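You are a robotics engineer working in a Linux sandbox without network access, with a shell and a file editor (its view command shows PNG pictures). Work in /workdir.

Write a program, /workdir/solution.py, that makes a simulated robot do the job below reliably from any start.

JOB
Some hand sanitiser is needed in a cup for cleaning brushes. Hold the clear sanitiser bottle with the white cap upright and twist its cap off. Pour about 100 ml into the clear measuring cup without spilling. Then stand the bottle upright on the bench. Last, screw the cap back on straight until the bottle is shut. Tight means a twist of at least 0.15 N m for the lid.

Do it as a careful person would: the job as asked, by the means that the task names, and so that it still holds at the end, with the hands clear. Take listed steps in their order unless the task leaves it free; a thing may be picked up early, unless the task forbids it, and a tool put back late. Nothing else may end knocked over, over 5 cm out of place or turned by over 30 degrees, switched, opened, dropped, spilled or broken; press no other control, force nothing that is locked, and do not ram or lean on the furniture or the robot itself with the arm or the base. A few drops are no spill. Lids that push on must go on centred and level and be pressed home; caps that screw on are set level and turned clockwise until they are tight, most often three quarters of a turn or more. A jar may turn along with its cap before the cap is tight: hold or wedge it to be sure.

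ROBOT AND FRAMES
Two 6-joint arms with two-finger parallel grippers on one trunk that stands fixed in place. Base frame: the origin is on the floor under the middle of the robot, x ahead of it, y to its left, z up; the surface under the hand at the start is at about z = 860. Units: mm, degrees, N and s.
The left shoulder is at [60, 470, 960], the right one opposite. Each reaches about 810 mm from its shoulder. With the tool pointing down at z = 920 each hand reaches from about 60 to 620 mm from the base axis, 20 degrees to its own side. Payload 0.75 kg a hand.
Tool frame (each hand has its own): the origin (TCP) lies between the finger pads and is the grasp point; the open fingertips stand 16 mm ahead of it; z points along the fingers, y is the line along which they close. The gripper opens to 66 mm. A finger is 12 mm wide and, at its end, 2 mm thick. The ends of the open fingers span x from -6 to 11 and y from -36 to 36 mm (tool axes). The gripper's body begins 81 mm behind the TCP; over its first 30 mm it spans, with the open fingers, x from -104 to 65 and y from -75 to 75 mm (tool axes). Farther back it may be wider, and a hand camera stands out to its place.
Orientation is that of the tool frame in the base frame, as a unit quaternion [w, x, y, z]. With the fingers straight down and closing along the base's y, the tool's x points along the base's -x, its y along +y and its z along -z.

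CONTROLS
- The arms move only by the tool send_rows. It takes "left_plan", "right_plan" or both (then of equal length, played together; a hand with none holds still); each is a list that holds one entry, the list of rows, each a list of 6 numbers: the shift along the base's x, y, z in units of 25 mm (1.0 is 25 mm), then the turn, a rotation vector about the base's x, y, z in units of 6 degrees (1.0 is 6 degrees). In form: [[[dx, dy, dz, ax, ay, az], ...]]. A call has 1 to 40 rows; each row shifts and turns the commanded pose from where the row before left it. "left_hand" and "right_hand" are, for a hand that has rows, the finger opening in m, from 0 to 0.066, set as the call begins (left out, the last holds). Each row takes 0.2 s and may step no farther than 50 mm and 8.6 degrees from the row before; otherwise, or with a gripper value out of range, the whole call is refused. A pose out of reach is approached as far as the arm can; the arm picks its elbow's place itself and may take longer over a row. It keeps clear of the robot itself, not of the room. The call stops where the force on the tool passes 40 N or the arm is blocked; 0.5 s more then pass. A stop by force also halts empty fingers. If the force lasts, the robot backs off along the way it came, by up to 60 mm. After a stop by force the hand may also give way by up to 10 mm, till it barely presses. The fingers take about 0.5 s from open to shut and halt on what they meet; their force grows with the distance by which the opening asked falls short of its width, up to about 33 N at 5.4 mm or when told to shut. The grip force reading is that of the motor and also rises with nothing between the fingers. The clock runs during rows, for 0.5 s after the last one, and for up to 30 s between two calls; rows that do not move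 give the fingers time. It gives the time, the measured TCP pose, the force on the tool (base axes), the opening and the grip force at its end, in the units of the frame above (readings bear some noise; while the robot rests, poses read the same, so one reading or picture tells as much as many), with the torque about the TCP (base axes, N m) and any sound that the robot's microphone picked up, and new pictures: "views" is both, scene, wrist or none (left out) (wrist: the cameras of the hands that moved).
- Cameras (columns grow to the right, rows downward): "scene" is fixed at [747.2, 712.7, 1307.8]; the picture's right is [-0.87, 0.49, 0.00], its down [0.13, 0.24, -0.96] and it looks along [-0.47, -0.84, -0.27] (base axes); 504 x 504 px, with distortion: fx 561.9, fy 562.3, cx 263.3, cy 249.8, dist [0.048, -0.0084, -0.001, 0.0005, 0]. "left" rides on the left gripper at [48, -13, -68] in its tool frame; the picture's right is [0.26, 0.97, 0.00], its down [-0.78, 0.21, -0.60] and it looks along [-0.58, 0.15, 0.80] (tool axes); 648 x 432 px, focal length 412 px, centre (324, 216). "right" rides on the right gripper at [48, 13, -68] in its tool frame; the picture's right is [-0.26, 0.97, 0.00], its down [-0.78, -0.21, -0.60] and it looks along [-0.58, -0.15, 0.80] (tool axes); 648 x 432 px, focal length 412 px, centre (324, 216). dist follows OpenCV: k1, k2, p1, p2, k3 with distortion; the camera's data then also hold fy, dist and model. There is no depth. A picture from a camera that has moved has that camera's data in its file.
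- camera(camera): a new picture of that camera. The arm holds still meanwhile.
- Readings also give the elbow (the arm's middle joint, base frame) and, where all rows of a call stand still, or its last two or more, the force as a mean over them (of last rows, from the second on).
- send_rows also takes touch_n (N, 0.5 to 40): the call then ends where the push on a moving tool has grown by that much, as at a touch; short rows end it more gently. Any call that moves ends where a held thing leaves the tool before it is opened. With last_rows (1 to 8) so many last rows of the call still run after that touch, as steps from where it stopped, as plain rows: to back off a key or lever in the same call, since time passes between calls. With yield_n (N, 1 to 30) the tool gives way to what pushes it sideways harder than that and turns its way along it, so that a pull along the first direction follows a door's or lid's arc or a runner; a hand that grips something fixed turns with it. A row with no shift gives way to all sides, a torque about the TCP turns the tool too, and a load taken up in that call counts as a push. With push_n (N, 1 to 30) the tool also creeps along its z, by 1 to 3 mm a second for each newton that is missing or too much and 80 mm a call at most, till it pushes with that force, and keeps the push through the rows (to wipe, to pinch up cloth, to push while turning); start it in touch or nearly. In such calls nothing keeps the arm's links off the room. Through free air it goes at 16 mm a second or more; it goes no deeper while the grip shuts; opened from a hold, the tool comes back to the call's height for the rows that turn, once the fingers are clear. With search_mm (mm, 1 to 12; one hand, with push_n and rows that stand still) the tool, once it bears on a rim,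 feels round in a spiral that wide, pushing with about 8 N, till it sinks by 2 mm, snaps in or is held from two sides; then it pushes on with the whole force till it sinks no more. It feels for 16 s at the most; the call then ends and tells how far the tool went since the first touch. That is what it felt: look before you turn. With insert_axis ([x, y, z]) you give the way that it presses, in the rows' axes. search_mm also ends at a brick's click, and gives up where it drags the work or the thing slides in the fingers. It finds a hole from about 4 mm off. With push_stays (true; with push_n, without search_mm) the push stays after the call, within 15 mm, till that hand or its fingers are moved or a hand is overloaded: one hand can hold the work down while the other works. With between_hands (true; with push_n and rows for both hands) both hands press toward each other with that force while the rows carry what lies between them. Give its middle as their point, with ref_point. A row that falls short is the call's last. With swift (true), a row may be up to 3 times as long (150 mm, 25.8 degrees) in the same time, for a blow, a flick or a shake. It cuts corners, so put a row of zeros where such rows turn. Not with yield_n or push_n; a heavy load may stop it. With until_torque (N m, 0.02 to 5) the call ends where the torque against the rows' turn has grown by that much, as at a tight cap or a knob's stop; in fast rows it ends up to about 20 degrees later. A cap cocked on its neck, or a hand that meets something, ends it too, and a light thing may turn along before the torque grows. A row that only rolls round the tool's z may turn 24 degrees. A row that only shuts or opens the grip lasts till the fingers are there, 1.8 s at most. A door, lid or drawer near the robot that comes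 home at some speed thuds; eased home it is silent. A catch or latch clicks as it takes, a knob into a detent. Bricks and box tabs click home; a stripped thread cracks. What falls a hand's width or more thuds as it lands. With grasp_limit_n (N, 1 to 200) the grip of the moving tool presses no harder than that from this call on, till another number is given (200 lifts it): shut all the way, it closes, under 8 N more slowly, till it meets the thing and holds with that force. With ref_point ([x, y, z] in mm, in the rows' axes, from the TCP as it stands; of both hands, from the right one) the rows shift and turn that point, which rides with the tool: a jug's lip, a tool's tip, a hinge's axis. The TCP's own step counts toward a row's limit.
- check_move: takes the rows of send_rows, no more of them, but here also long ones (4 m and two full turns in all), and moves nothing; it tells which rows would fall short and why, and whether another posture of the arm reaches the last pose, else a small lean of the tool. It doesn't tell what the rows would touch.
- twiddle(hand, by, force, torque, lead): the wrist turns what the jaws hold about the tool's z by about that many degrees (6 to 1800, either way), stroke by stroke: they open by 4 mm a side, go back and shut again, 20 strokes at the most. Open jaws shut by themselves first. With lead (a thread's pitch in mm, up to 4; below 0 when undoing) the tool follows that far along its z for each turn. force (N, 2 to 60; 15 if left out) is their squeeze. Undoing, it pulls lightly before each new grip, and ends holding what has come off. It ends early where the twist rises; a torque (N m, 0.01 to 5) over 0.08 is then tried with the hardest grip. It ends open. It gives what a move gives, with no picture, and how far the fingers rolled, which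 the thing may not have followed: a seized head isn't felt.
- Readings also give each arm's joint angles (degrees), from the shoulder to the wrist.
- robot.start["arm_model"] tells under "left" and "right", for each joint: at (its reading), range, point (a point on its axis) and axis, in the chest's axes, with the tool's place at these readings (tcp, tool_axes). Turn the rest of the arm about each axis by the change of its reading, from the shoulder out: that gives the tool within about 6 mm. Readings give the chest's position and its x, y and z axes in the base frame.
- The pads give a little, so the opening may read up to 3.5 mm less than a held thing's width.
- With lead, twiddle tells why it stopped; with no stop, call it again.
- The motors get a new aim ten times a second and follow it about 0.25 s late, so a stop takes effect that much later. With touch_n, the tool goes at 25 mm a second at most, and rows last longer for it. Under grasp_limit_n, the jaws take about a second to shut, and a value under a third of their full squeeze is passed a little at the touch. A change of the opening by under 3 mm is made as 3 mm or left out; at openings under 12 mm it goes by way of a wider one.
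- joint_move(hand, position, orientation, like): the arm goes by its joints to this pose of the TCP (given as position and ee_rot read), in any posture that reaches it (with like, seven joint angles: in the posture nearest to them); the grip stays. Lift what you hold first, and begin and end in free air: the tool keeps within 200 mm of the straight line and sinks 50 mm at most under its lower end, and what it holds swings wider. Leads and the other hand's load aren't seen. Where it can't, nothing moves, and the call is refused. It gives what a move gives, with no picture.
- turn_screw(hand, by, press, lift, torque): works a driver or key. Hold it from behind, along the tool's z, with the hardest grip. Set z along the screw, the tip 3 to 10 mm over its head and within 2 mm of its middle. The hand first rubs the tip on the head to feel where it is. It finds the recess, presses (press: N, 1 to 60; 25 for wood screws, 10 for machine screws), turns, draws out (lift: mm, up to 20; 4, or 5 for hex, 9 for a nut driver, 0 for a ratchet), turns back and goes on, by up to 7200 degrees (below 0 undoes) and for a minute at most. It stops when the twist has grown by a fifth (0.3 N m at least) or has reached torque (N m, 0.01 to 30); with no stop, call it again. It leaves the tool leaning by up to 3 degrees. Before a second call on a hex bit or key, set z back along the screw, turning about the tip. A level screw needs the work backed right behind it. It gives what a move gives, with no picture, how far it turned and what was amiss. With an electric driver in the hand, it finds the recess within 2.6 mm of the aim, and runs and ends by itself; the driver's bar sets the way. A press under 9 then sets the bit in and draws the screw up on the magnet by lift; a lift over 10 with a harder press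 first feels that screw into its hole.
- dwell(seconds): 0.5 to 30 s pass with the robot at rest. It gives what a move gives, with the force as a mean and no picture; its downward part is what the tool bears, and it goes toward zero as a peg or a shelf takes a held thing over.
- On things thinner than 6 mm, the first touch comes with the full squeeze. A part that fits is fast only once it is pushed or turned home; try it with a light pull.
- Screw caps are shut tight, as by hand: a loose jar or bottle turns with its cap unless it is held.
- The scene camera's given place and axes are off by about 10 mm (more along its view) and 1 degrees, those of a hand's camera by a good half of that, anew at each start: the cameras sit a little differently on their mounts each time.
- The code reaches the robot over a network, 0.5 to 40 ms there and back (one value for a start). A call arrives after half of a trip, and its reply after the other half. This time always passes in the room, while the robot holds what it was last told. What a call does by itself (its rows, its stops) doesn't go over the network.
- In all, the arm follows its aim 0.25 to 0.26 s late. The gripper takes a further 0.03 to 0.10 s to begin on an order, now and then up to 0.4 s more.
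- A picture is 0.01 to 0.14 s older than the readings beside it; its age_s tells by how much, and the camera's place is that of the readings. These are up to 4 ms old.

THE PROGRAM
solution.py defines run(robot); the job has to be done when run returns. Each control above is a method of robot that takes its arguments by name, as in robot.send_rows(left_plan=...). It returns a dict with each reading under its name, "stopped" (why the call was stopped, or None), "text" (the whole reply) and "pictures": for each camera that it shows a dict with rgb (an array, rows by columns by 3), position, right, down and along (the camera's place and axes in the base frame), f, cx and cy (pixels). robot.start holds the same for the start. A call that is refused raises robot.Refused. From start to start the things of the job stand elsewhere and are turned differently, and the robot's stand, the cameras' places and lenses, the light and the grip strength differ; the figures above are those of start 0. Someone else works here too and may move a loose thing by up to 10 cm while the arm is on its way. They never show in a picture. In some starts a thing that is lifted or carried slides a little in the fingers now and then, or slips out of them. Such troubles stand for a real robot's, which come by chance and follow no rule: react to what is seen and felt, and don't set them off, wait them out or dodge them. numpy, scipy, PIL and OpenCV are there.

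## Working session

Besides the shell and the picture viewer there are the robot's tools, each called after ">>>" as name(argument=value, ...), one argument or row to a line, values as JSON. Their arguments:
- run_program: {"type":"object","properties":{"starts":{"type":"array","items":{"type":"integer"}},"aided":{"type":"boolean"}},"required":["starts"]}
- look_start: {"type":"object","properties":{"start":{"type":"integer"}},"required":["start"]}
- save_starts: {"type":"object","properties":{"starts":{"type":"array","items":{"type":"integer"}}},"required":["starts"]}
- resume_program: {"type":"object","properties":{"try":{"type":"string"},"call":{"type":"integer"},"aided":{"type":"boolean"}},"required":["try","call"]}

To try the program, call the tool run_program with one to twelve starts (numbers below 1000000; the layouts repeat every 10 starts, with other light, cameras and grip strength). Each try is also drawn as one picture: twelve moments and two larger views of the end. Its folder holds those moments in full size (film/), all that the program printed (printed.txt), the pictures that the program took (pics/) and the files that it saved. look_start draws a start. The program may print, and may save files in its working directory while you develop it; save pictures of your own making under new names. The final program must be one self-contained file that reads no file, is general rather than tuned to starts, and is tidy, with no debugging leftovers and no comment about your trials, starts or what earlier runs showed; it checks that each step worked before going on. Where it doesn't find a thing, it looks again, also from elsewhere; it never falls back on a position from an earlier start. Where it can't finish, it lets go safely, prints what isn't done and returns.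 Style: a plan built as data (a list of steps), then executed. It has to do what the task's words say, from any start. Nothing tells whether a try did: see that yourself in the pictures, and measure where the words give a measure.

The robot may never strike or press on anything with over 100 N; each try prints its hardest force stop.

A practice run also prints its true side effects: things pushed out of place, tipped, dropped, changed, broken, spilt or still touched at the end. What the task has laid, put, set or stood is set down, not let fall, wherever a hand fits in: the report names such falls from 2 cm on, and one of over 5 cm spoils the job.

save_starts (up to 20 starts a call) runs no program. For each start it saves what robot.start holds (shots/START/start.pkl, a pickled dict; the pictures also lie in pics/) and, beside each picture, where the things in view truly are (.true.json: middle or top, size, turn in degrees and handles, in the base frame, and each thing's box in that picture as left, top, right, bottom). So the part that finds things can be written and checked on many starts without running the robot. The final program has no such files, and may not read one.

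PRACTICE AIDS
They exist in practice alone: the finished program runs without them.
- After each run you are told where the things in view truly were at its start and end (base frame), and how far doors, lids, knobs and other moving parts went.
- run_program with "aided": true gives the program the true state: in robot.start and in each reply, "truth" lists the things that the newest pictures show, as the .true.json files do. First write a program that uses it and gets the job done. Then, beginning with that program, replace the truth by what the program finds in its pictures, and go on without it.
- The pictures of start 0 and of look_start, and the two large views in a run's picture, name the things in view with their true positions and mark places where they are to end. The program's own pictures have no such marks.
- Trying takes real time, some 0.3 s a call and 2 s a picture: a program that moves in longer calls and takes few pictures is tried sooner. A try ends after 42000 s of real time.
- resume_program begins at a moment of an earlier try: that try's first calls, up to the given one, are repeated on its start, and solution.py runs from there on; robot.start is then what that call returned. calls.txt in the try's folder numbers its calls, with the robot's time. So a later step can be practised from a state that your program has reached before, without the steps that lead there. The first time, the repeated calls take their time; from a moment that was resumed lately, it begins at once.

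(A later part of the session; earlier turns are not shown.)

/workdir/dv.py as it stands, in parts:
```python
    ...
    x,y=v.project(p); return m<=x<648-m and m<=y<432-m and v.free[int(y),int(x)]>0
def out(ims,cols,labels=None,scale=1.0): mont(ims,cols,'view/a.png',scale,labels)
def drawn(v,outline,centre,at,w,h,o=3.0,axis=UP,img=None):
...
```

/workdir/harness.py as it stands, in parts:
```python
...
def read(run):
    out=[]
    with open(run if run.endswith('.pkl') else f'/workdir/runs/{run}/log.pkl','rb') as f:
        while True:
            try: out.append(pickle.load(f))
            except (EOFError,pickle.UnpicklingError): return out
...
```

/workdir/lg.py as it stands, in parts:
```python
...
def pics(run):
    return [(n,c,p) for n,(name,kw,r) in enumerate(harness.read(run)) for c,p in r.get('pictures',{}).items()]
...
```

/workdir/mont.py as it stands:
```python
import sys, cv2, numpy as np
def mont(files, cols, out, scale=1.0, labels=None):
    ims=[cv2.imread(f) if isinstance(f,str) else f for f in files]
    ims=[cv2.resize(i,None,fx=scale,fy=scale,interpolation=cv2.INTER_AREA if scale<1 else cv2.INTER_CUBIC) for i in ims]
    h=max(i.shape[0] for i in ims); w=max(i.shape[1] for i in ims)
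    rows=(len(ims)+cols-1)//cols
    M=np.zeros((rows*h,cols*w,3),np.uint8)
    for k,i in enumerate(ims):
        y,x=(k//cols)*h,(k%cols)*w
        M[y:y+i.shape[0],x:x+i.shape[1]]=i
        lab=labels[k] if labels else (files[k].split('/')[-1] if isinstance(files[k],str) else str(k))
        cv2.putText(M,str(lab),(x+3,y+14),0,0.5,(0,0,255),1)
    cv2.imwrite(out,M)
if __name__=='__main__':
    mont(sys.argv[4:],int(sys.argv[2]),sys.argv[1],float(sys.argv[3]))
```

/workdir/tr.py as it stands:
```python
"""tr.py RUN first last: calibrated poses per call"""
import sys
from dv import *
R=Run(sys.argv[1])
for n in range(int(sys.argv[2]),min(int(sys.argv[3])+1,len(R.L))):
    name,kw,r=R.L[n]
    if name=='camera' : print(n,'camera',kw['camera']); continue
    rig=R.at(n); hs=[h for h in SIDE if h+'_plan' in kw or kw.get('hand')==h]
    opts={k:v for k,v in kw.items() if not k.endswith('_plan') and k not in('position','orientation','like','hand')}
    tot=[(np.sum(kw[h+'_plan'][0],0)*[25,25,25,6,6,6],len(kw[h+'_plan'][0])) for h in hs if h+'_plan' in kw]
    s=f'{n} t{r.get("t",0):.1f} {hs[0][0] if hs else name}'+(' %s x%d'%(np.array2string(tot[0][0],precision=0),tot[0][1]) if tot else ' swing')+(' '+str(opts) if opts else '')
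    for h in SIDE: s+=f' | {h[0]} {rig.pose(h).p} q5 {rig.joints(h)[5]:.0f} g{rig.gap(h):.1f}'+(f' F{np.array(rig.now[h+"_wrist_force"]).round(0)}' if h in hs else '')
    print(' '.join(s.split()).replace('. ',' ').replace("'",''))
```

>>> run_program(
  starts=[20,21,22,23,24,25,26,27,28,29],
)

```text
start 20: the program ran to its end; ended at 253 s after 216 calls; force stops 0; side effects: none; picture: runs/010_start20/film.png
truly, at the start (base frame, mm): sanitiser bottle middle [448.0, -17.0, 949.0], turned -29.0 degrees; mixing cup middle [377.0, 217.0, 908.0], turned 45.0 degrees; pouring bench top [650.0, 100.0, 860.0], turned -90.0 degrees; lid middle [448.0, -17.0, 1033.0], turned -29.0 degrees; cat figure middle [596.0, -519.0, 934.0], turned -104.0 degrees; sponge middle [530.0, -660.0, 876.0]
truly, at the end (base frame, mm): sanitiser bottle middle [271.0, 126.0, 949.0], turned -13.0 degrees; mixing cup middle [377.0, 217.0, 908.0], turned 45.0 degrees; lid middle [271.0, 126.0, 1033.0], turned 88.0 degrees
truly, parts that move: turntable dial turns from 0 (shut) to 120 (open) degrees: 0 at the start, 0 to 0 on the way, 0 at the end; pouring turntable plate turns from 0 (shut) to 360 (open) degrees: -0 at the start, -0 to -0 on the way, -0 at the end

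start 21: the program ran to its end; ended at 228 s after 200 calls; force stops 0; side effects: none; picture: runs/010_start21/film.png
truly, at the start (base frame, mm): sanitiser bottle middle [553.0, -86.0, 949.0], turned 78.0 degrees; mixing cup middle [563.0, 51.0, 908.0], turned 9.0 degrees; pouring bench top [700.0, 150.0, 860.0], turned -90.0 degrees; lid middle [553.0, -86.0, 1033.0], turned 78.0 degrees
truly, at the end (base frame, mm): sanitiser bottle middle [326.0, 106.0, 949.0], turned 101.0 degrees; mixing cup middle [563.0, 51.0, 908.0], turned 9.0 degrees; lid middle [326.0, 106.0, 1033.0], turned 136.0 degrees
truly, parts that move: turntable dial turns from 0 (shut) to 120 (open) degrees: 0 at the start, 0 to 0 on the way, 0 at the end; pouring turntable plate turns from 0 (shut) to 360 (open) degrees: -0 at the start, -0 to -0 on the way, -0 at the end; pouring bench b one drawer slides from 0 (shut) to 400 (open) mm: 0 at the start, 0 to 0 on the way, 0 at the end; pouring bench b two drawer slides from 0 (shut) to 400 (open) mm: 0 at the start, 0 to 0 on the way, 0 at the end; pink paint pump slides from 0 (shut) to 22 (open) mm: -0 at the start, -0 to -0 on the way, -0 at the end

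start 22: the program ran to its end; ended at 214 s after 189 calls; force stops 0; side effects: none; picture: runs/010_start22/film.png
truly, at the start (base frame, mm): sanitiser bottle middle [489.0, -224.0, 949.0], turned -110.0 degrees; mixing cup middle [459.0, 133.0, 908.0], turned -71.0 degrees; pouring bench top [700.0, 200.0, 860.0], turned -90.0 degrees; lid middle [489.0, -224.0, 1033.0], turned -110.0 degrees
truly, at the end (base frame, mm): sanitiser bottle middle [331.0, 91.0, 949.0], turned -78.0 degrees; mixing cup middle [459.0, 133.0, 908.0], turned -71.0 degrees; pouring bench top [700.0, 200.0, 860.0], turned -90.0 degrees; lid middle [331.0, 91.0, 1034.0], turned -35.0 degrees; mixing cup middle [590.0, 426.0, 908.0], turned 90.0 degrees
truly, parts that move: turntable dial turns from 0 (shut) to 120 (open) degrees: 0 at the start, 0 to 0 on the way, 0 at the end; pouring turntable plate turns from 0 (shut) to 360 (open) degrees: -0 at the start, -0 to -0 on the way, -0 at the end; pouring bench b one drawer slides from 0 (shut) to 400 (open) mm: 0 at the start, 0 to 0 on the way, 0 at the end; pouring bench b two drawer slides from 0 (shut) to 400 (open) mm: 0 at the start, 0 to 0 on the way, 0 at the end

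start 23: the program ran to its end; ended at 206 s after 180 calls; force stops 0; side effects: none; picture: runs/010_start23/film.png
truly, at the start (base frame, mm): sanitiser bottle middle [350.0, -19.0, 949.0], turned -78.0 degrees; mixing cup middle [310.0, 263.0, 908.0], turned 20.0 degrees; pouring bench top [700.0, 150.0, 860.0], turned -90.0 degrees; lid middle [350.0, -19.0, 1033.0], turned -78.0 degrees; mixing cup middle [518.0, 420.0, 908.0], turned 90.0 degrees; cat figure middle [646.0, -469.0, 934.0], turned -104.0 degrees; sponge middle [580.0, -610.0, 876.0]
truly, at the end (base frame, mm): sanitiser bottle middle [366.0, 135.0, 949.0], turned -71.0 degrees; mixing cup middle [310.0, 263.0, 908.0], turned 20.0 degrees; pouring bench top [700.0, 150.0, 860.0], turned -90.0 degrees; lid middle [366.0, 135.0, 1034.0], turned -29.0 degrees; mixing cup middle [518.0, 420.0, 908.0], turned 90.0 degrees; mixing cup middle [458.0, 540.0, 908.0], turned 90.0 degrees
truly, parts that move: pouring bench b one drawer slides from 0 (shut) to 400 (open) mm: 0 at the start, 0 to 0 on the way, 0 at the end; pouring bench b two drawer slides from 0 (shut) to 400 (open) mm: 0 at the start, 0 to 0 on the way, 0 at the end; pouring bench a one drawer slides from 0 (shut) to 400 (open) mm: 0 at the start, 0 to 0 on the way, 0 at the end

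start 24: the program ran to its end; ended at 228 s after 201 calls; force stops 0; side effects: none; picture: runs/010_start24/film.png
truly, at the start (base frame, mm): sanitiser bottle middle [369.0, -111.0, 949.0], turned 83.0 degrees; mixing cup middle [524.0, -2.0, 908.0], turned -13.0 degrees; pouring bench top [650.0, 100.0, 860.0], turned -90.0 degrees; lid middle [369.0, -111.0, 1033.0], turned 83.0 degrees
truly, at the end (base frame, mm): sanitiser bottle middle [362.0, -111.0, 949.0], turned 83.0 degrees; mixing cup middle [524.0, -2.0, 908.0], turned -13.0 degrees; pouring bench top [650.0, 100.0, 860.0], turned -90.0 degrees; lid middle [362.0, -111.0, 1034.0], turned 144.0 degrees
truly, parts that move: turntable dial turns from 0 (shut) to 120 (open) degrees: 0 at the start, 0 to 0 on the way, 0 at the end; pouring turntable plate turns from 0 (shut) to 360 (open) degrees: -0 at the start, -0 to -0 on the way, -0 at the end; pouring bench b one drawer slides from 0 (shut) to 400 (open) mm: 0 at the start, 0 to 0 on the way, 0 at the end; pouring bench c one drawer slides from 0 (shut) to 400 (open) mm: 0 at the start, 0 to 0 on the way, 0 at the end

start 25: the program ran to its end; ended at 236 s after 212 calls; force stops 0; side effects: none; picture: runs/010_start25/film.png
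truly, at the start (base frame, mm): sanitiser bottle middle [362.0, -104.0, 949.0], turned 109.0 degrees; mixing cup middle [391.0, 157.0, 908.0], turned -154.0 degrees; pouring bench top [650.0, 100.0, 860.0], turned -90.0 degrees; lid middle [362.0, -104.0, 1033.0], turned 109.0 degrees; mixing cup middle [434.0, 370.0, 908.0], turned 90.0 degrees
truly, at the end (base frame, mm): sanitiser bottle middle [293.0, -78.0, 949.0], turned 90.0 degrees; mixing cup middle [391.0, 157.0, 908.0], turned -154.0 degrees; pouring bench top [650.0, 100.0, 860.0], turned -90.0 degrees; lid middle [293.0, -78.0, 1034.0], turned 130.0 degrees
truly, parts that move: turntable dial turns from 0 (shut) to 120 (open) degrees: 0 at the start, 0 to 0 on the way, 0 at the end; pouring turntable plate turns from 0 (shut) to 360 (open) degrees: -0 at the start, -0 to -0 on the way, -0 at the end; pouring bench b one drawer slides from 0 (shut) to 400 (open) mm: 0 at the start, 0 to 0 on the way, 0 at the end

start 26: the program ran to its end; ended at 225 s after 199 calls; force stops 0; side effects: none; picture: runs/010_start26/film.png
truly, at the start (base frame, mm): sanitiser bottle middle [446.0, 4.0, 949.0], turned -161.0 degrees; mixing cup middle [593.0, 183.0, 908.0], turned 158.0 degrees; pouring bench top [650.0, 200.0, 860.0], turned -90.0 degrees; lid middle [446.0, 4.0, 1033.0], turned -161.0 degrees
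truly, at the end (base frame, mm): sanitiser bottle middle [354.0, -99.0, 949.0], turned -172.0 degrees; mixing cup middle [593.0, 183.0, 908.0], turned 158.0 degrees; pouring bench top [650.0, 200.0, 860.0], turned -90.0 degrees; lid middle [354.0, -99.0, 1034.0], turned -119.0 degrees; cat figure middle [596.0, -419.0, 934.0], turned -104.0 degrees
truly, parts that move: pouring turntable plate turns from 0 (shut) to 360 (open) degrees: -0 at the start, -0 to -0 on the way, -0 at the end; turntable dial turns from 0 (shut) to 120 (open) degrees: 0 at the start, 0 to 0 on the way, 0 at the end; pink paint pump slides from 0 (shut) to 22 (open) mm: -0 at the start, -0 to -0 on the way, -0 at the end; pouring bench b one drawer slides from 0 (shut) to 400 (open) mm: 0 at the start, 0 to 0 on the way, 0 at the end; pouring bench c one drawer slides from 0 (shut) to 400 (open) mm: 0 at the start, 0 to 0 on the way, 0 at the end

start 27: the program ran to its end; ended at 224 s after 198 calls; force stops 0; side effects: none; picture: runs/010_start27/film.png
truly, at the start (base frame, mm): sanitiser bottle middle [552.0, -94.0, 949.0], turned -135.0 degrees; mixing cup middle [443.0, -57.0, 908.0], turned 36.0 degrees; pouring bench top [700.0, 150.0, 860.0], turned -90.0 degrees; lid middle [552.0, -94.0, 1033.0], turned -135.0 degrees
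truly, at the end (base frame, mm): sanitiser bottle middle [295.0, 76.0, 949.0], turned -150.0 degrees; mixing cup middle [443.0, -57.0, 908.0], turned 36.0 degrees; lid middle [295.0, 76.0, 1034.0], turned -103.0 degrees
truly, parts that move: turntable dial turns from 0 (shut) to 120 (open) degrees: 0 at the start, 0 to 0 on the way, 0 at the end; pouring turntable plate turns from 0 (shut) to 360 (open) degrees: -0 at the start, -0 to -0 on the way, -0 at the end; pouring bench b one drawer slides from 0 (shut) to 400 (open) mm: 0 at the start, 0 to 0 on the way, 0 at the end; pouring bench b two drawer slides from 0 (shut) to 400 (open) mm: 0 at the start, 0 to 0 on the way, 0 at the end

start 28: the program ran to its end; ended at 231 s after 207 calls; force stops 0; side effects: none; picture: runs/010_start28/film.png
truly, at the start (base frame, mm): sanitiser bottle middle [417.0, 29.0, 949.0], turned 51.0 degrees; mixing cup middle [481.0, 225.0, 908.0], turned 2.0 degrees; pouring bench top [700.0, 150.0, 860.0], turned -90.0 degrees; lid middle [417.0, 29.0, 1033.0], turned 51.0 degrees; cat figure middle [646.0, -469.0, 934.0], turned -104.0 degrees; sponge middle [580.0, -610.0, 876.0]
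truly, at the end (base frame, mm): sanitiser bottle middle [356.0, -105.0, 949.0], turned 33.0 degrees; mixing cup middle [481.0, 225.0, 908.0], turned 2.0 degrees; pouring bench top [700.0, 150.0, 860.0], turned -90.0 degrees; lid middle [356.0, -105.0, 1034.0], turned 28.0 degrees
truly, parts that move: pouring bench b one drawer slides from 0 (shut) to 400 (open) mm: 0 at the start, 0 to 0 on the way, 0 at the end; pouring turntable plate turns from 0 (shut) to 360 (open) degrees: -0 at the start, -0 to -0 on the way, -0 at the end; turntable dial turns from 0 (shut) to 120 (open) degrees: 0 at the start, 0 to 0 on the way, 0 at the end; pouring bench c one drawer slides from 0 (shut) to 400 (open) mm: 0 at the start, 0 to 0 on the way, 0 at the end; pouring bench c two drawer slides from 0 (shut) to 400 (open) mm: 0 at the start, 0 to 0 on the way, 0 at the end

start 29: the program ran to its end; ended at 184 s after 135 calls; force stops 0; side effects: sanitiser tipped; spilled 111 ml or g; something was spilt; picture: runs/010_start29/film.png
truly, at the start (base frame, mm): sanitiser bottle middle [388.0, -99.0, 949.0], turned -83.0 degrees; mixing cup middle [430.0, 154.0, 908.0], turned 111.0 degrees; pouring bench top [650.0, 100.0, 860.0], turned -90.0 degrees; lid middle [388.0, -99.0, 1033.0], turned -83.0 degrees; mixing cup middle [490.0, 370.0, 908.0], turned 90.0 degrees
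truly, at the end (base frame, mm): sanitiser bottle middle [352.0, 111.0, 888.0], turned -141.0 degrees; mixing cup middle [430.0, 154.0, 908.0], turned 111.0 degrees; pouring bench top [650.0, 100.0, 860.0], turned -90.0 degrees; mixing cup middle [490.0, 370.0, 908.0], turned 90.0 degrees; lid middle [265.0, -258.0, 868.0], turned -130.0 degrees
truly, parts that move: turntable dial turns from 0 (shut) to 120 (open) degrees: 0 at the start, 0 to 0 on the way, 0 at the end; pouring turntable plate turns from 0 (shut) to 360 (open) degrees: -0 at the start, -0 to -0 on the way, -0 at the end; pouring bench b one drawer slides from 0 (shut) to 400 (open) mm: 0 at the start, 0 to 0 on the way, 0 at the end
```

```bash
cd /workdir; cut -c1-200 runs/010_start29/out.txt | sed 's/  */ /g' | sed -n '8,200p' | head -120
```

```text
24 t36 locate ['SHUT_BOTTLE'] 0.87 [ 399.1 -103.3 859.2] [ 3.5 -5.2 -0.8]
28 t43 locate ['CAP_FROM_BELOW'] 0.83 [393.6 -97.9 860.9] [-5.5 5.3 0.9]
30 t44 locate ['CAP_FROM_BELOW'] 0.86 [394. -98.6 861.5] [ 0.5 -0.6 1.5]
31 t46 settle left [ 0.8 -0.5 1.8 0.1 0. 0. ]
33 t48 held 0.54 [95.8 0.5 0.5 0.9]
33 t48 STEP stand the bottle where both hands reach it
34 t48 held 0.54 [95.7 0.5 0.5 0.9]
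36 t49 held 0.56 [95.9 0.3 0.3 0.9]
38 t51 held 0.55 [95.6 1.2 0.4 0.1]
39 t52 settle left [ -1.6 -1.7 -11.9 0.7 0.3 -0.2]
40 t54 lower left 26.0 22.4 -> 3.5 lag 3.6 [-4.3, 4.4, 7.8]
41 t55 lower left 8.5 0.5 -> 3.0 lag 11.6 [-7.1, 11.9, 8.3]
42 t56 lower left 8.0 0.2 -> 2.8 lag 19.5 [-5.9, 8.6, 10.6]
44 t57 held 0.46 [93. 2.2 1. 3. ]
46 t59 locate ['RING_FROM_BELOW'] 0.38 [ 362.7 -110. 859.9] [-3.8 4.7 -0.1]
46 t59 locate ['RING_FROM_BELOW'] 0.15 [ 375.9 -127.1 859.9] [ 9.4 -12.4 -0.1]
46 t59 locate ['RING_FROM_BELOW'] 0.14 [ 348.1 -129.4 860. ] [-18.4 -14.6 0. ]
Trying to stand the bottle where both hands reach it: the bottle is not seen standing between the fingers.
46 t59 STEP stand the bottle where both hands reach it
51 t68 locate ['SHUT_BOTTLE'] 0.86 [ 368.1 -115.5 858.9] [ 1.7 -0.8 -1.1]
55 t75 locate ['CAP_FROM_BELOW'] 0.83 [ 362.7 -110. 861. ] [-5.4 5.5 1. ]
57 t76 locate ['CAP_FROM_BELOW'] 0.86 [ 363.1 -110.6 861.2] [ 0.4 -0.6 1.2]
58 t78 settle left [-1.3 -1.9 2.5 0.1 -0. -0.1]
59 t79 settle left [ 1.2 1.1 3.7 -0.2 -0.2 0.3]
61 t80 held 0.44 [93.8 1.2 -0.5 -0.8]
62 t80 held 0.42 [93.8 1.2 -0.5 -0.9]
63 t82 lower left 5.0 -0.0 -> 0.0 lag 5.0 [-3.4, 9.1, 7.8]
64 t83 STEP twist the cap off
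65 t83 held 0.50 [93.1 0.9 -0.3 0.4]
69 t88 locate ['CAP_TOP'] 0.86 [ 363.8 -111.8 1042.4] [ 1. -0.3 1.4]
70 t90 settle right [-1.4 -0.5 -0.8 0.1 -0.3 0.2]
71 t90 settle right [ 0.9 -0.3 0.3 0.1 -0. 0.1]
74 t102 lifted 21.800013318590118
76 t104 held 0.77 [ 1.6 0.7 2.9 -0.4]
76 t104 locate ['RING_FROM_ABOVE'] 0.87 [ 362.9 -113. 860. ] [-0.1 -2.4 0. ]
76 t104 ring [ 362.9 -113. 860. ]
76 t104 STEP lay the cap down
78 t108 held 0.75 [ 0.9 0.2 3.6 -0.1]
78 t108 settle right [ -3.3 -1.6 -11.8 -0.3 0. 0. ]
79 t110 lower right 26.0 23.7 -> 1.1 lag 2.3 [4.1, 0.8, 15.7]
80 t111 lower right 6.1 0.4 -> 0.8 lag 8.1 [0.9, -0.2, 31.2]
84 t115 locate ['CAP_TOP'] 0.87 [ 272.2 -258.2 877.6] [-0.1 0.8 0.9]
84 t115 STEP pour 100 ml
84 t115 pour -47.82357912814135 1 [ 463.4 -204.1 1000.1] [-15.5 62.4 -76.6]
88 t120 locate ['CUP'] 0.51 [434.8 162.9 860.4] [-2.2 7.3 0.4]
90 t122 held 0.74 [120.6 -0.2 1.4 0.4]
Trying to pour 100 ml: the bottle has slipped out.
91 t125 STEP pour 100 ml
96 t136 locate ['OPEN_BOTTLE'] 0.27 [488.3 91.3 859. ] [123. -6.7 -1. ]
96 t136 locate ['OPEN_BOTTLE'] 0.27 [457.2 164.7 860.7] [91.8 66.6 0.7]
96 t136 locate ['OPEN_BOTTLE'] 0.24 [431.6 153.1 862.3] [66.2 55. 2.3]
96 t136 locate ['OPEN_BOTTLE'] 0.23 [267.5 166.2 857.7] [-97.9 68.2 -2.3]
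99 t138 locate ['OPEN_BOTTLE'] 0.24 [182.7 -52.7 860.7] [-182.7 -150.8 0.7]
99 t138 locate ['OPEN_BOTTLE'] 0.21 [455.9 165.6 861.3] [90.5 67.5 1.3]
99 t138 locate ['OPEN_BOTTLE'] 0.19 [434.6 153.2 860.4] [69.2 55.1 0.4]
99 t138 locate ['OPEN_BOTTLE'] 0.15 [188.8 45.7 858.6] [-176.6 -52.3 -1.4]
102 t142 locate ['OPEN_BOTTLE'] 0.20 [ 197.4 -134.4 859.4] [-168. -232.5 -0.6]
102 t142 locate ['OPEN_BOTTLE'] 0.19 [182.7 -52.7 860.7] [-182.7 -150.8 0.7]
102 t142 locate ['OPEN_BOTTLE'] 0.17 [580.2 232.8 859. ] [214.8 134.8 -1. ]
102 t142 locate ['OPEN_BOTTLE'] 0.16 [466.3 343.1 859.9] [101. 245.1 -0.1]
105 t146 locate ['OPEN_BOTTLE'] 0.25 [641.5 392.2 860.4] [276.1 294.1 0.4]
105 t146 locate ['OPEN_BOTTLE'] 0.20 [678.1 -16.8 860.9] [ 312.8 -114.9 0.9]
105 t146 locate ['OPEN_BOTTLE'] 0.19 [670.8 -64.9 860.6] [ 305.4 -163. 0.6]
105 t146 locate ['OPEN_BOTTLE'] 0.18 [482.7 366.4 860.4] [117.3 268.4 0.4]
Trying to pour 100 ml: it is not to be seen near (365, 98).
105 t146 STEP pour 100 ml
109 t151 locate ['OPEN_BOTTLE'] 0.27 [480.1 94.5 861.3] [114.8 -3.6 1.3]
109 t151 locate ['OPEN_BOTTLE'] 0.26 [268.7 164.4 859.3] [-96.6 66.3 -0.7]
109 t151 locate ['OPEN_BOTTLE'] 0.25 [436.1 152.3 859.3] [70.7 54.2 -0.7]
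109 t151 locate ['OPEN_BOTTLE'] 0.20 [399.9 17. 860.9] [ 34.6 -81.1 0.9]
112 t154 locate ['OPEN_BOTTLE'] 0.22 [456.1 164.2 860.8] [90.7 66.1 0.8]
112 t154 locate ['OPEN_BOTTLE'] 0.22 [348.7 131.9 859.7] [-16.7 33.8 -0.3]
112 t154 locate ['OPEN_BOTTLE'] 0.17 [188.6 41.2 858.7] [-176.8 -56.8 -1.3]
112 t154 locate ['OPEN_BOTTLE'] 0.13 [183.9 -54.8 859.9] [-181.5 -152.8 -0.1]
115 t157 locate ['OPEN_BOTTLE'] 0.17 [609.7 225.9 860.8] [244.3 127.9 0.8]
115 t157 locate ['OPEN_BOTTLE'] 0.16 [581. 232.9 858.7] [215.6 134.8 -1.3]
115 t157 locate ['OPEN_BOTTLE'] 0.15 [465.3 342.5 860.7] [100. 244.4 0.7]
115 t157 locate ['OPEN_BOTTLE'] 0.14 [ 198.4 -136. 860. ] [-167. -234.1 0. ]
118 t162 locate ['OPEN_BOTTLE'] 0.24 [643.1 393.3 859.5] [277.7 295.2 -0.5]
118 t162 locate ['OPEN_BOTTLE'] 0.19 [669. -54.5 859.8] [ 303.7 -152.6 -0.2]
118 t162 locate ['OPEN_BOTTLE'] 0.19 [481.9 366.7 861.3] [116.5 268.6 1.3]
118 t162 locate ['OPEN_BOTTLE'] 0.09 [677.4 -14.7 862.2] [ 312. -112.8 2.2]
Trying to pour 100 ml: it is not to be seen near (365, 98).
118 t162 STEP pour 100 ml
122 t167 locate ['OPEN_BOTTLE'] 0.26 [422.9 166.2 860.2] [57.5 68.1 0.2]
122 t167 locate ['OPEN_BOTTLE'] 0.20 [400.8 15.1 860.2] [ 35.4 -83. 0.2]
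122 t167 locate ['OPEN_BOTTLE'] 0.20 [254.8 200.4 860.2] [-110.6 102.4 0.2]
122 t167 locate ['OPEN_BOTTLE'] 0.19 [479.2 93.6 860.1] [113.8 -4.4 0.1]
125 t170 locate ['OPEN_BOTTLE'] 0.25 [182.4 50. 860.7] [-182.9 -48.1 0.7]
125 t170 locate ['OPEN_BOTTLE'] 0.21 [189.8 -54.2 860.3] [-175.6 -152.3 0.3]
125 t170 locate ['OPEN_BOTTLE'] 0.20 [348.9 131.8 859.7] [-16.5 33.7 -0.3]
125 t170 locate ['OPEN_BOTTLE'] 0.11 [304.7 145.4 857.4] [-60.7 47.3 -2.6]
128 t173 locate ['OPEN_BOTTLE'] 0.17 [555.5 46.1 858.6] [190.1 -52. -1.4]
128 t173 locate ['OPEN_BOTTLE'] 0.16 [183.1 58. 860.7] [-182.3 -40.1 0.7]
128 t173 locate ['OPEN_BOTTLE'] 0.15 [465.6 346.1 861.1] [100.2 248.1 1.1]
128 t173 locate ['OPEN_BOTTLE'] 0.14 [367.7 -98.3 861. ] [ 2.3 -196.4 1. ]
131 t177 locate ['OPEN_BOTTLE'] 0.23 [670.2 -55.4 860. ] [ 304.8 -153.4 0. ]
131 t177 locate ['OPEN_BOTTLE'] 0.22 [627.4 406.4 860.7] [262. 308.4 0.7]
131 t177 locate ['OPEN_BOTTLE'] 0.18 [482. 365.7 860.9] [116.6 267.6 0.9]
131 t177 locate ['OPEN_BOTTLE'] 0.15 [680.1 -17.5 861.1] [ 314.7 -115.5 1.1]
Trying to pour 100 ml: it is not to be seen near (365, 98).
131 t177 STEP take the cap's hand away
134 t183 STEP take the bottle's hand away
The cup reads 0 ml of the 100 wanted.
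Not done: pour 100 ml; stand the bottle on the bench; screw the cap on.
real 1456 s cpu 19 s calls 135
```

View /workdir/runs/010_start29/film.png

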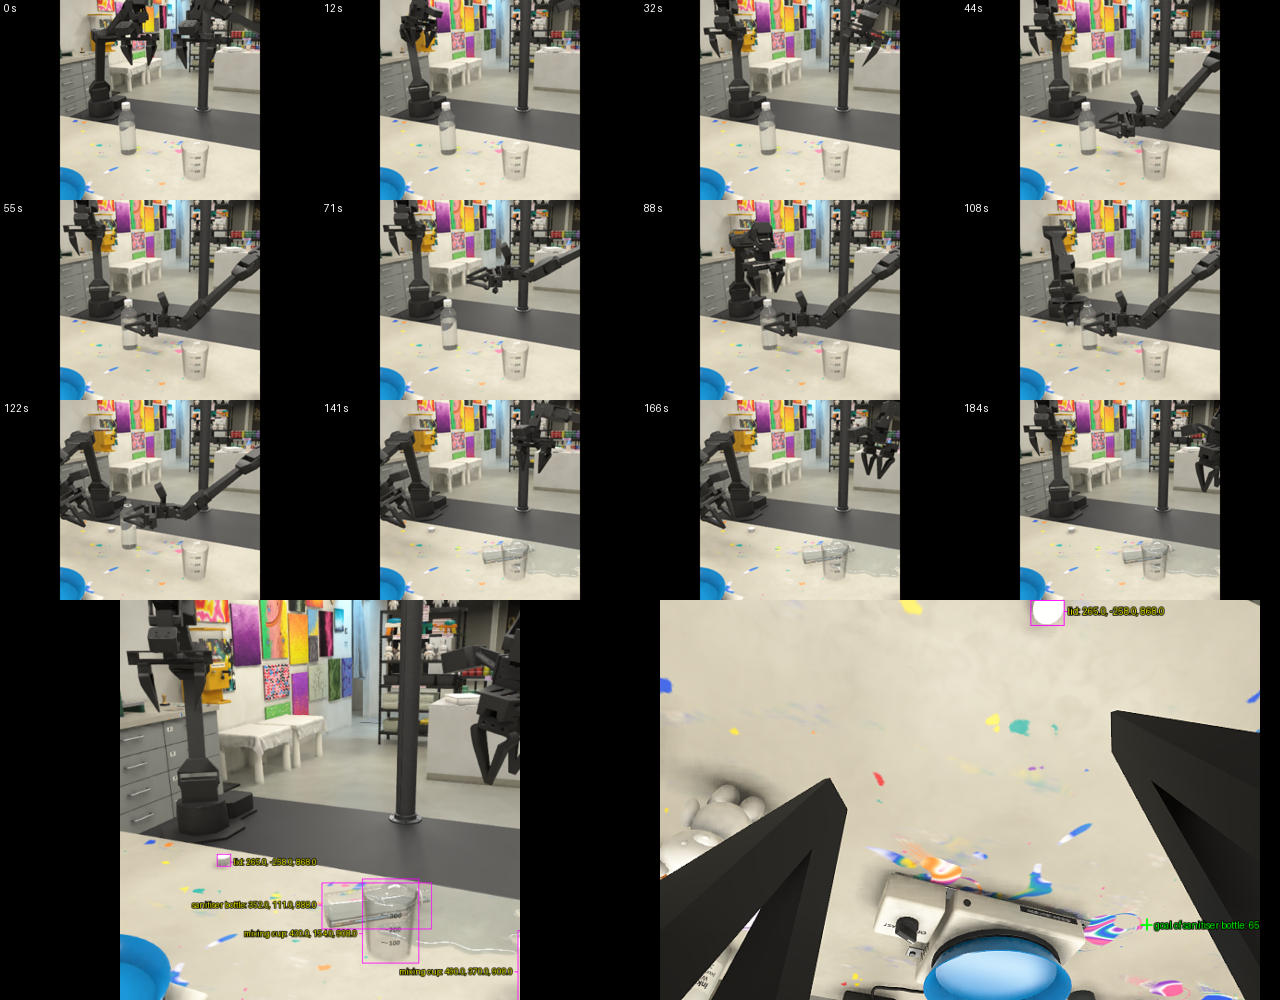

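```bash
cd /workdir && python3 tr.py 010_start29 86 94; python3 - <<'E'
import harness
L=harness.read('010_start29')
print([(n,L[n][2]['left_finger_gap'],L[n][2]['left_finger_force']) for n in range(30,94) if 'left_finger_gap' in L[n][2] and L[n][2]['left_finger_gap']<65])
print(L[91][2]['text'][:300].split('\n')[0])
E
for s in 20 21 22 23 24 25 26 27 28; do echo "== $s: $(grep -E 'held 0\... \[ ?[0-9]{2,3}\.' runs/010_start$s/out.txt | sed -E 's/^([0-9]+) t[0-9]+ held (0\...) \[ *([0-9]+)\.[0-9]* +(-?[0-9]+).*/\1:\2,\3,\4/' | tr '\n' ' ')"; grep -E 'Trying|heard|stopped in|cup reads|short|real' runs/010_start$s/out.txt | grep -v 'torque grew' | cut -c1-170; done
```

```text
86 t118.2 r swing | l [ 362.8 -113.2 956.6] q5 -1 g50.9 | r [ 462 -205.1 1092.3] q5 -81 g66.0 F[-18 -6 -9.]
87 t120.0 r [ 1 2 -96 1 0 -1.] x6 | l [ 362.7 -113.2 956.6] q5 -1 g50.9 | r [ 464.5 -203.2 999.2] q5 -92 g66.0 F[4 1 7.]
88 camera right
89 t121.9 l [-1 1 57 -1 -1 -0.] x4 | l [ 360.8 -113.2 984.2] q5 -1 g51.2 F[ 6 -12 -7.] | r [ 464.4 -203.4 998.5] q5 -92 g66.0
90 camera left
91 t125.4 l [ -1 217 17 -1 -0 15.] x14 | l [ 362.4 100.4 1018.1] q5 2 g21.7 F[ 8 -11 -7.] | r [ 464 -203.5 997.6] q5 -92 g66.0
92 t128.2 l [0 0 0 0 0 0.] x3 {left_hand: 0.066} | l [ 362.3 100.4 1018.1] q5 2 g65.7 F[ 2 -2 -1.] | r [ 463.8 -203.5 996.9] q5 -92 g66.0
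93 t131.3 l [-64 62 105 0 1 -1.] x13 | l [ 302.6 166.1 1125.1] q5 13 g65.7 F[ 2 -4 -10.] | r [ 463.8 -203.6 996.4] q5 -92 g66.0
94 t134.4 l swing | l [ 215.5 219.4 1137.1] q5 -10 g65.7 F[-4 8 -9.] | r [ 464 -203.7 996.1] q5 -92 g66.0
[(32, 51.1, 33.0), (35, 51.1, 32.5), (37, 51.1, 32.9), (39, 51.1, 32.1), (40, 51.1, 32.6), (41, 51.0, 32.6), (42, 51.0, 32.7), (43, 51.0, 32.4), (60, 51.0, 33.1), (63, 51.0, 33.1), (64, 51.0, 32.5), (66, 51.0, 32.9), (67, 51.0, 32.8), (68, 51.0, 32.6), (70, 51.0, 32.2), (71, 51.0, 32.4), (72, 51.0, 33.2), (73, 50.9, 32.2), (74, 50.9, 32.7), (75, 50.9, 32.1), (77, 50.9, 32.5), (79, 50.9, 32.2), (80, 50.9, 32.8), (81, 50.9, 32.6), (82, 50.9, 32.2), (83, 50.9, 32.7), (85, 50.9, 32.5), (86, 50.9, 32.8), (87, 50.9, 32.5), (89, 51.2, 33.2), (91, 21.7, 32.1)]
t: 125.4
== 20: 34:0.80,97,1 35:0.80,97,1 37:0.80,97,1 39:0.73,96,1 44:0.73,96,2 49:0.73,101,0 52:0.73,101,0 76:0.77,101,1 78:0.72,101,1 81:0.77,101,1 146:0.67,102,0 148:0.72,101,1 150:0.64,101,1 155:0.65,101,2 160:0.77,99,1 163:0.72,99,1 186:0.65,100,2 214:0.70,99,1 
Trying to screw the cap on: the cap is not seen to be down on the neck.
The cup reads 105 ml of the 100 wanted.
real 4354 s cpu 18 s calls 216
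== 21: 36:0.81,94,0 37:0.81,94,0 39:0.81,94,0 41:0.73,94,1 47:0.74,94,4 54:0.73,96,1 59:0.80,96,2 83:0.78,95,1 85:0.77,95,1 88:0.72,96,1 137:0.75,97,0 139:0.79,102,-2 141:0.70,96,1 147:0.80,95,3 154:0.82,98,1 159:0.77,99,3 180:0.78,98,3 198:0.80,98,2 
Trying to screw the cap on: the cap does not sink onto the neck.
The cup reads 105 ml of the 100 wanted.
real 3752 s cpu 17 s calls 200
== 22: 33:0.67,94,1 34:0.67,94,1 36:0.76,101,1 38:0.76,94,1 44:0.70,94,5 51:0.82,93,0 56:0.77,93,2 80:0.73,115,-1 82:0.71,115,-8 85:0.57,101,-3 139:0.69,114,-7 141:0.67,114,-7 143:0.68,113,-6 149:0.74,113,-9 155:0.74,97,0 160:0.77,97,1 187:0.74,97,3 
The cup reads 96 ml of the 100 wanted.
real 3673 s cpu 16 s calls 189
== 23: 33:0.80,96,1 34:0.80,96,1 36:0.80,96,1 38:0.80,96,1 43:0.67,95,2 48:0.76,98,1 51:0.77,98,2 76:0.81,97,2 78:0.81,97,2 81:0.31,97,2 132:0.74,98,2 134:0.74,98,2 136:0.74,98,2 141:0.78,98,4 147:0.79,93,0 152:0.79,94,2 178:0.78,93,3 
The cup reads 100 ml of the 100 wanted.
real 3794 s cpu 16 s calls 180
== 24: 33:0.69,95,0 34:0.69,95,0 37:0.73,95,1 61:0.63,95,1 63:0.71,94,2 66:0.74,94,1 125:0.70,95,1 127:0.72,96,0 129:0.65,94,1 134:0.63,95,2 140:0.57,97,1 145:0.63,97,3 167:0.77,97,2 182:0.77,97,2 199:0.69,97,3 
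Trying to screw the cap on: the cap does not sink onto the neck.
Trying to screw the cap on: the cap does not sink onto the neck.
The cup reads 107 ml of the 100 wanted.
real 4064 s cpu 18 s calls 201
== 25: 33:0.74,95,0 34:0.74,95,0 36:0.74,96,-0 38:0.72,96,0 44:0.69,96,1 50:0.69,101,0 53:0.69,100,2 77:0.77,100,2 79:0.77,101,2 82:0.71,101,1 134:0.58,101,1 136:0.58,101,2 138:0.57,100,2 143:0.67,101,3 148:0.80,95,-0 151:0.83,95,0 175:0.86,95,0 184:0.85,95,0 193:0.86,95,1 210:0.69,95,1 
Trying to screw the cap on: the cap does not sink onto the neck.
Trying to screw the cap on: the cap does not sink onto the neck.
Trying to screw the cap on: the cap does not sink onto the neck.
The cup reads 92 ml of the 100 wanted.
real 3971 s cpu 18 s calls 212
== 26: 33:0.77,98,-0 34:0.77,98,-0 36:0.77,98,-0 38:0.77,98,-0 43:0.77,97,0 49:0.79,100,0 52:0.79,100,0 77:0.77,100,1 79:0.77,99,0 82:0.66,103,-4 144:0.71,103,-2 146:0.71,102,-2 148:0.53,101,-4 153:0.57,100,-3 159:0.74,99,0 162:0.77,99,0 197:0.79,99,1 
The cup reads 105 ml of the 100 wanted.
real 4279 s cpu 17 s calls 199
== 27: 33:0.62,97,0 34:0.62,97,0 36:0.60,97,-0 38:0.76,96,-0 43:0.72,96,1 48:0.73,96,0 53:0.71,97,1 80:0.77,97,1 82:0.78,97,0 85:0.79,97,0 137:0.67,96,1 139:0.67,96,1 141:0.56,96,0 147:0.67,97,1 153:0.77,98,1 158:0.82,99,3 196:0.68,98,3 
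The cup reads 104 ml of the 100 wanted.
real 3881 s cpu 17 s calls 198
== 28: 34:0.78,95,-0 35:0.78,95,-0 37:0.78,96,-0 39:0.78,96,-0 44:0.78,96,0 49:0.80,101,-0 52:0.80,101,-0 79:0.80,100,0 81:0.80,100,0 84:0.67,101,0 148:0.79,100,0 150:0.72,100,0 152:0.80,100,1 157:0.80,99,2 162:0.79,97,0 165:0.79,97,1 205:0.78,96,0 
The cup reads 103 ml of the 100 wanted.
real 4343 s cpu 16 s calls 207
```

```bash
cd /workdir && cat > lgs.py <<'E'
"""lgs.py cols scale RUN:n,n,n ..."""
import sys,lg
from mont import mont
ims,lab=[],[]
for a in sys.argv[3:]:
    r,ns=a.split(':'); r=r if 'start' in r else r.replace('_','_start'); P=lg.pics(r)
    for n in ns.split(','):
        for k,c,p in P:
            if k==int(n): ims.append(lg.img(p)); lab.append(f'{r[-2:]}:{k}{c[0]}')
mont(ims,int(sys.argv[1]),'view/a.png',float(sys.argv[2]),lab)
E
python3 lgs.py 3 0.8 010_29:33,61,90 010_22:80,85,139 010_23:81 010_26:82,148
```

```text
(no output)
```

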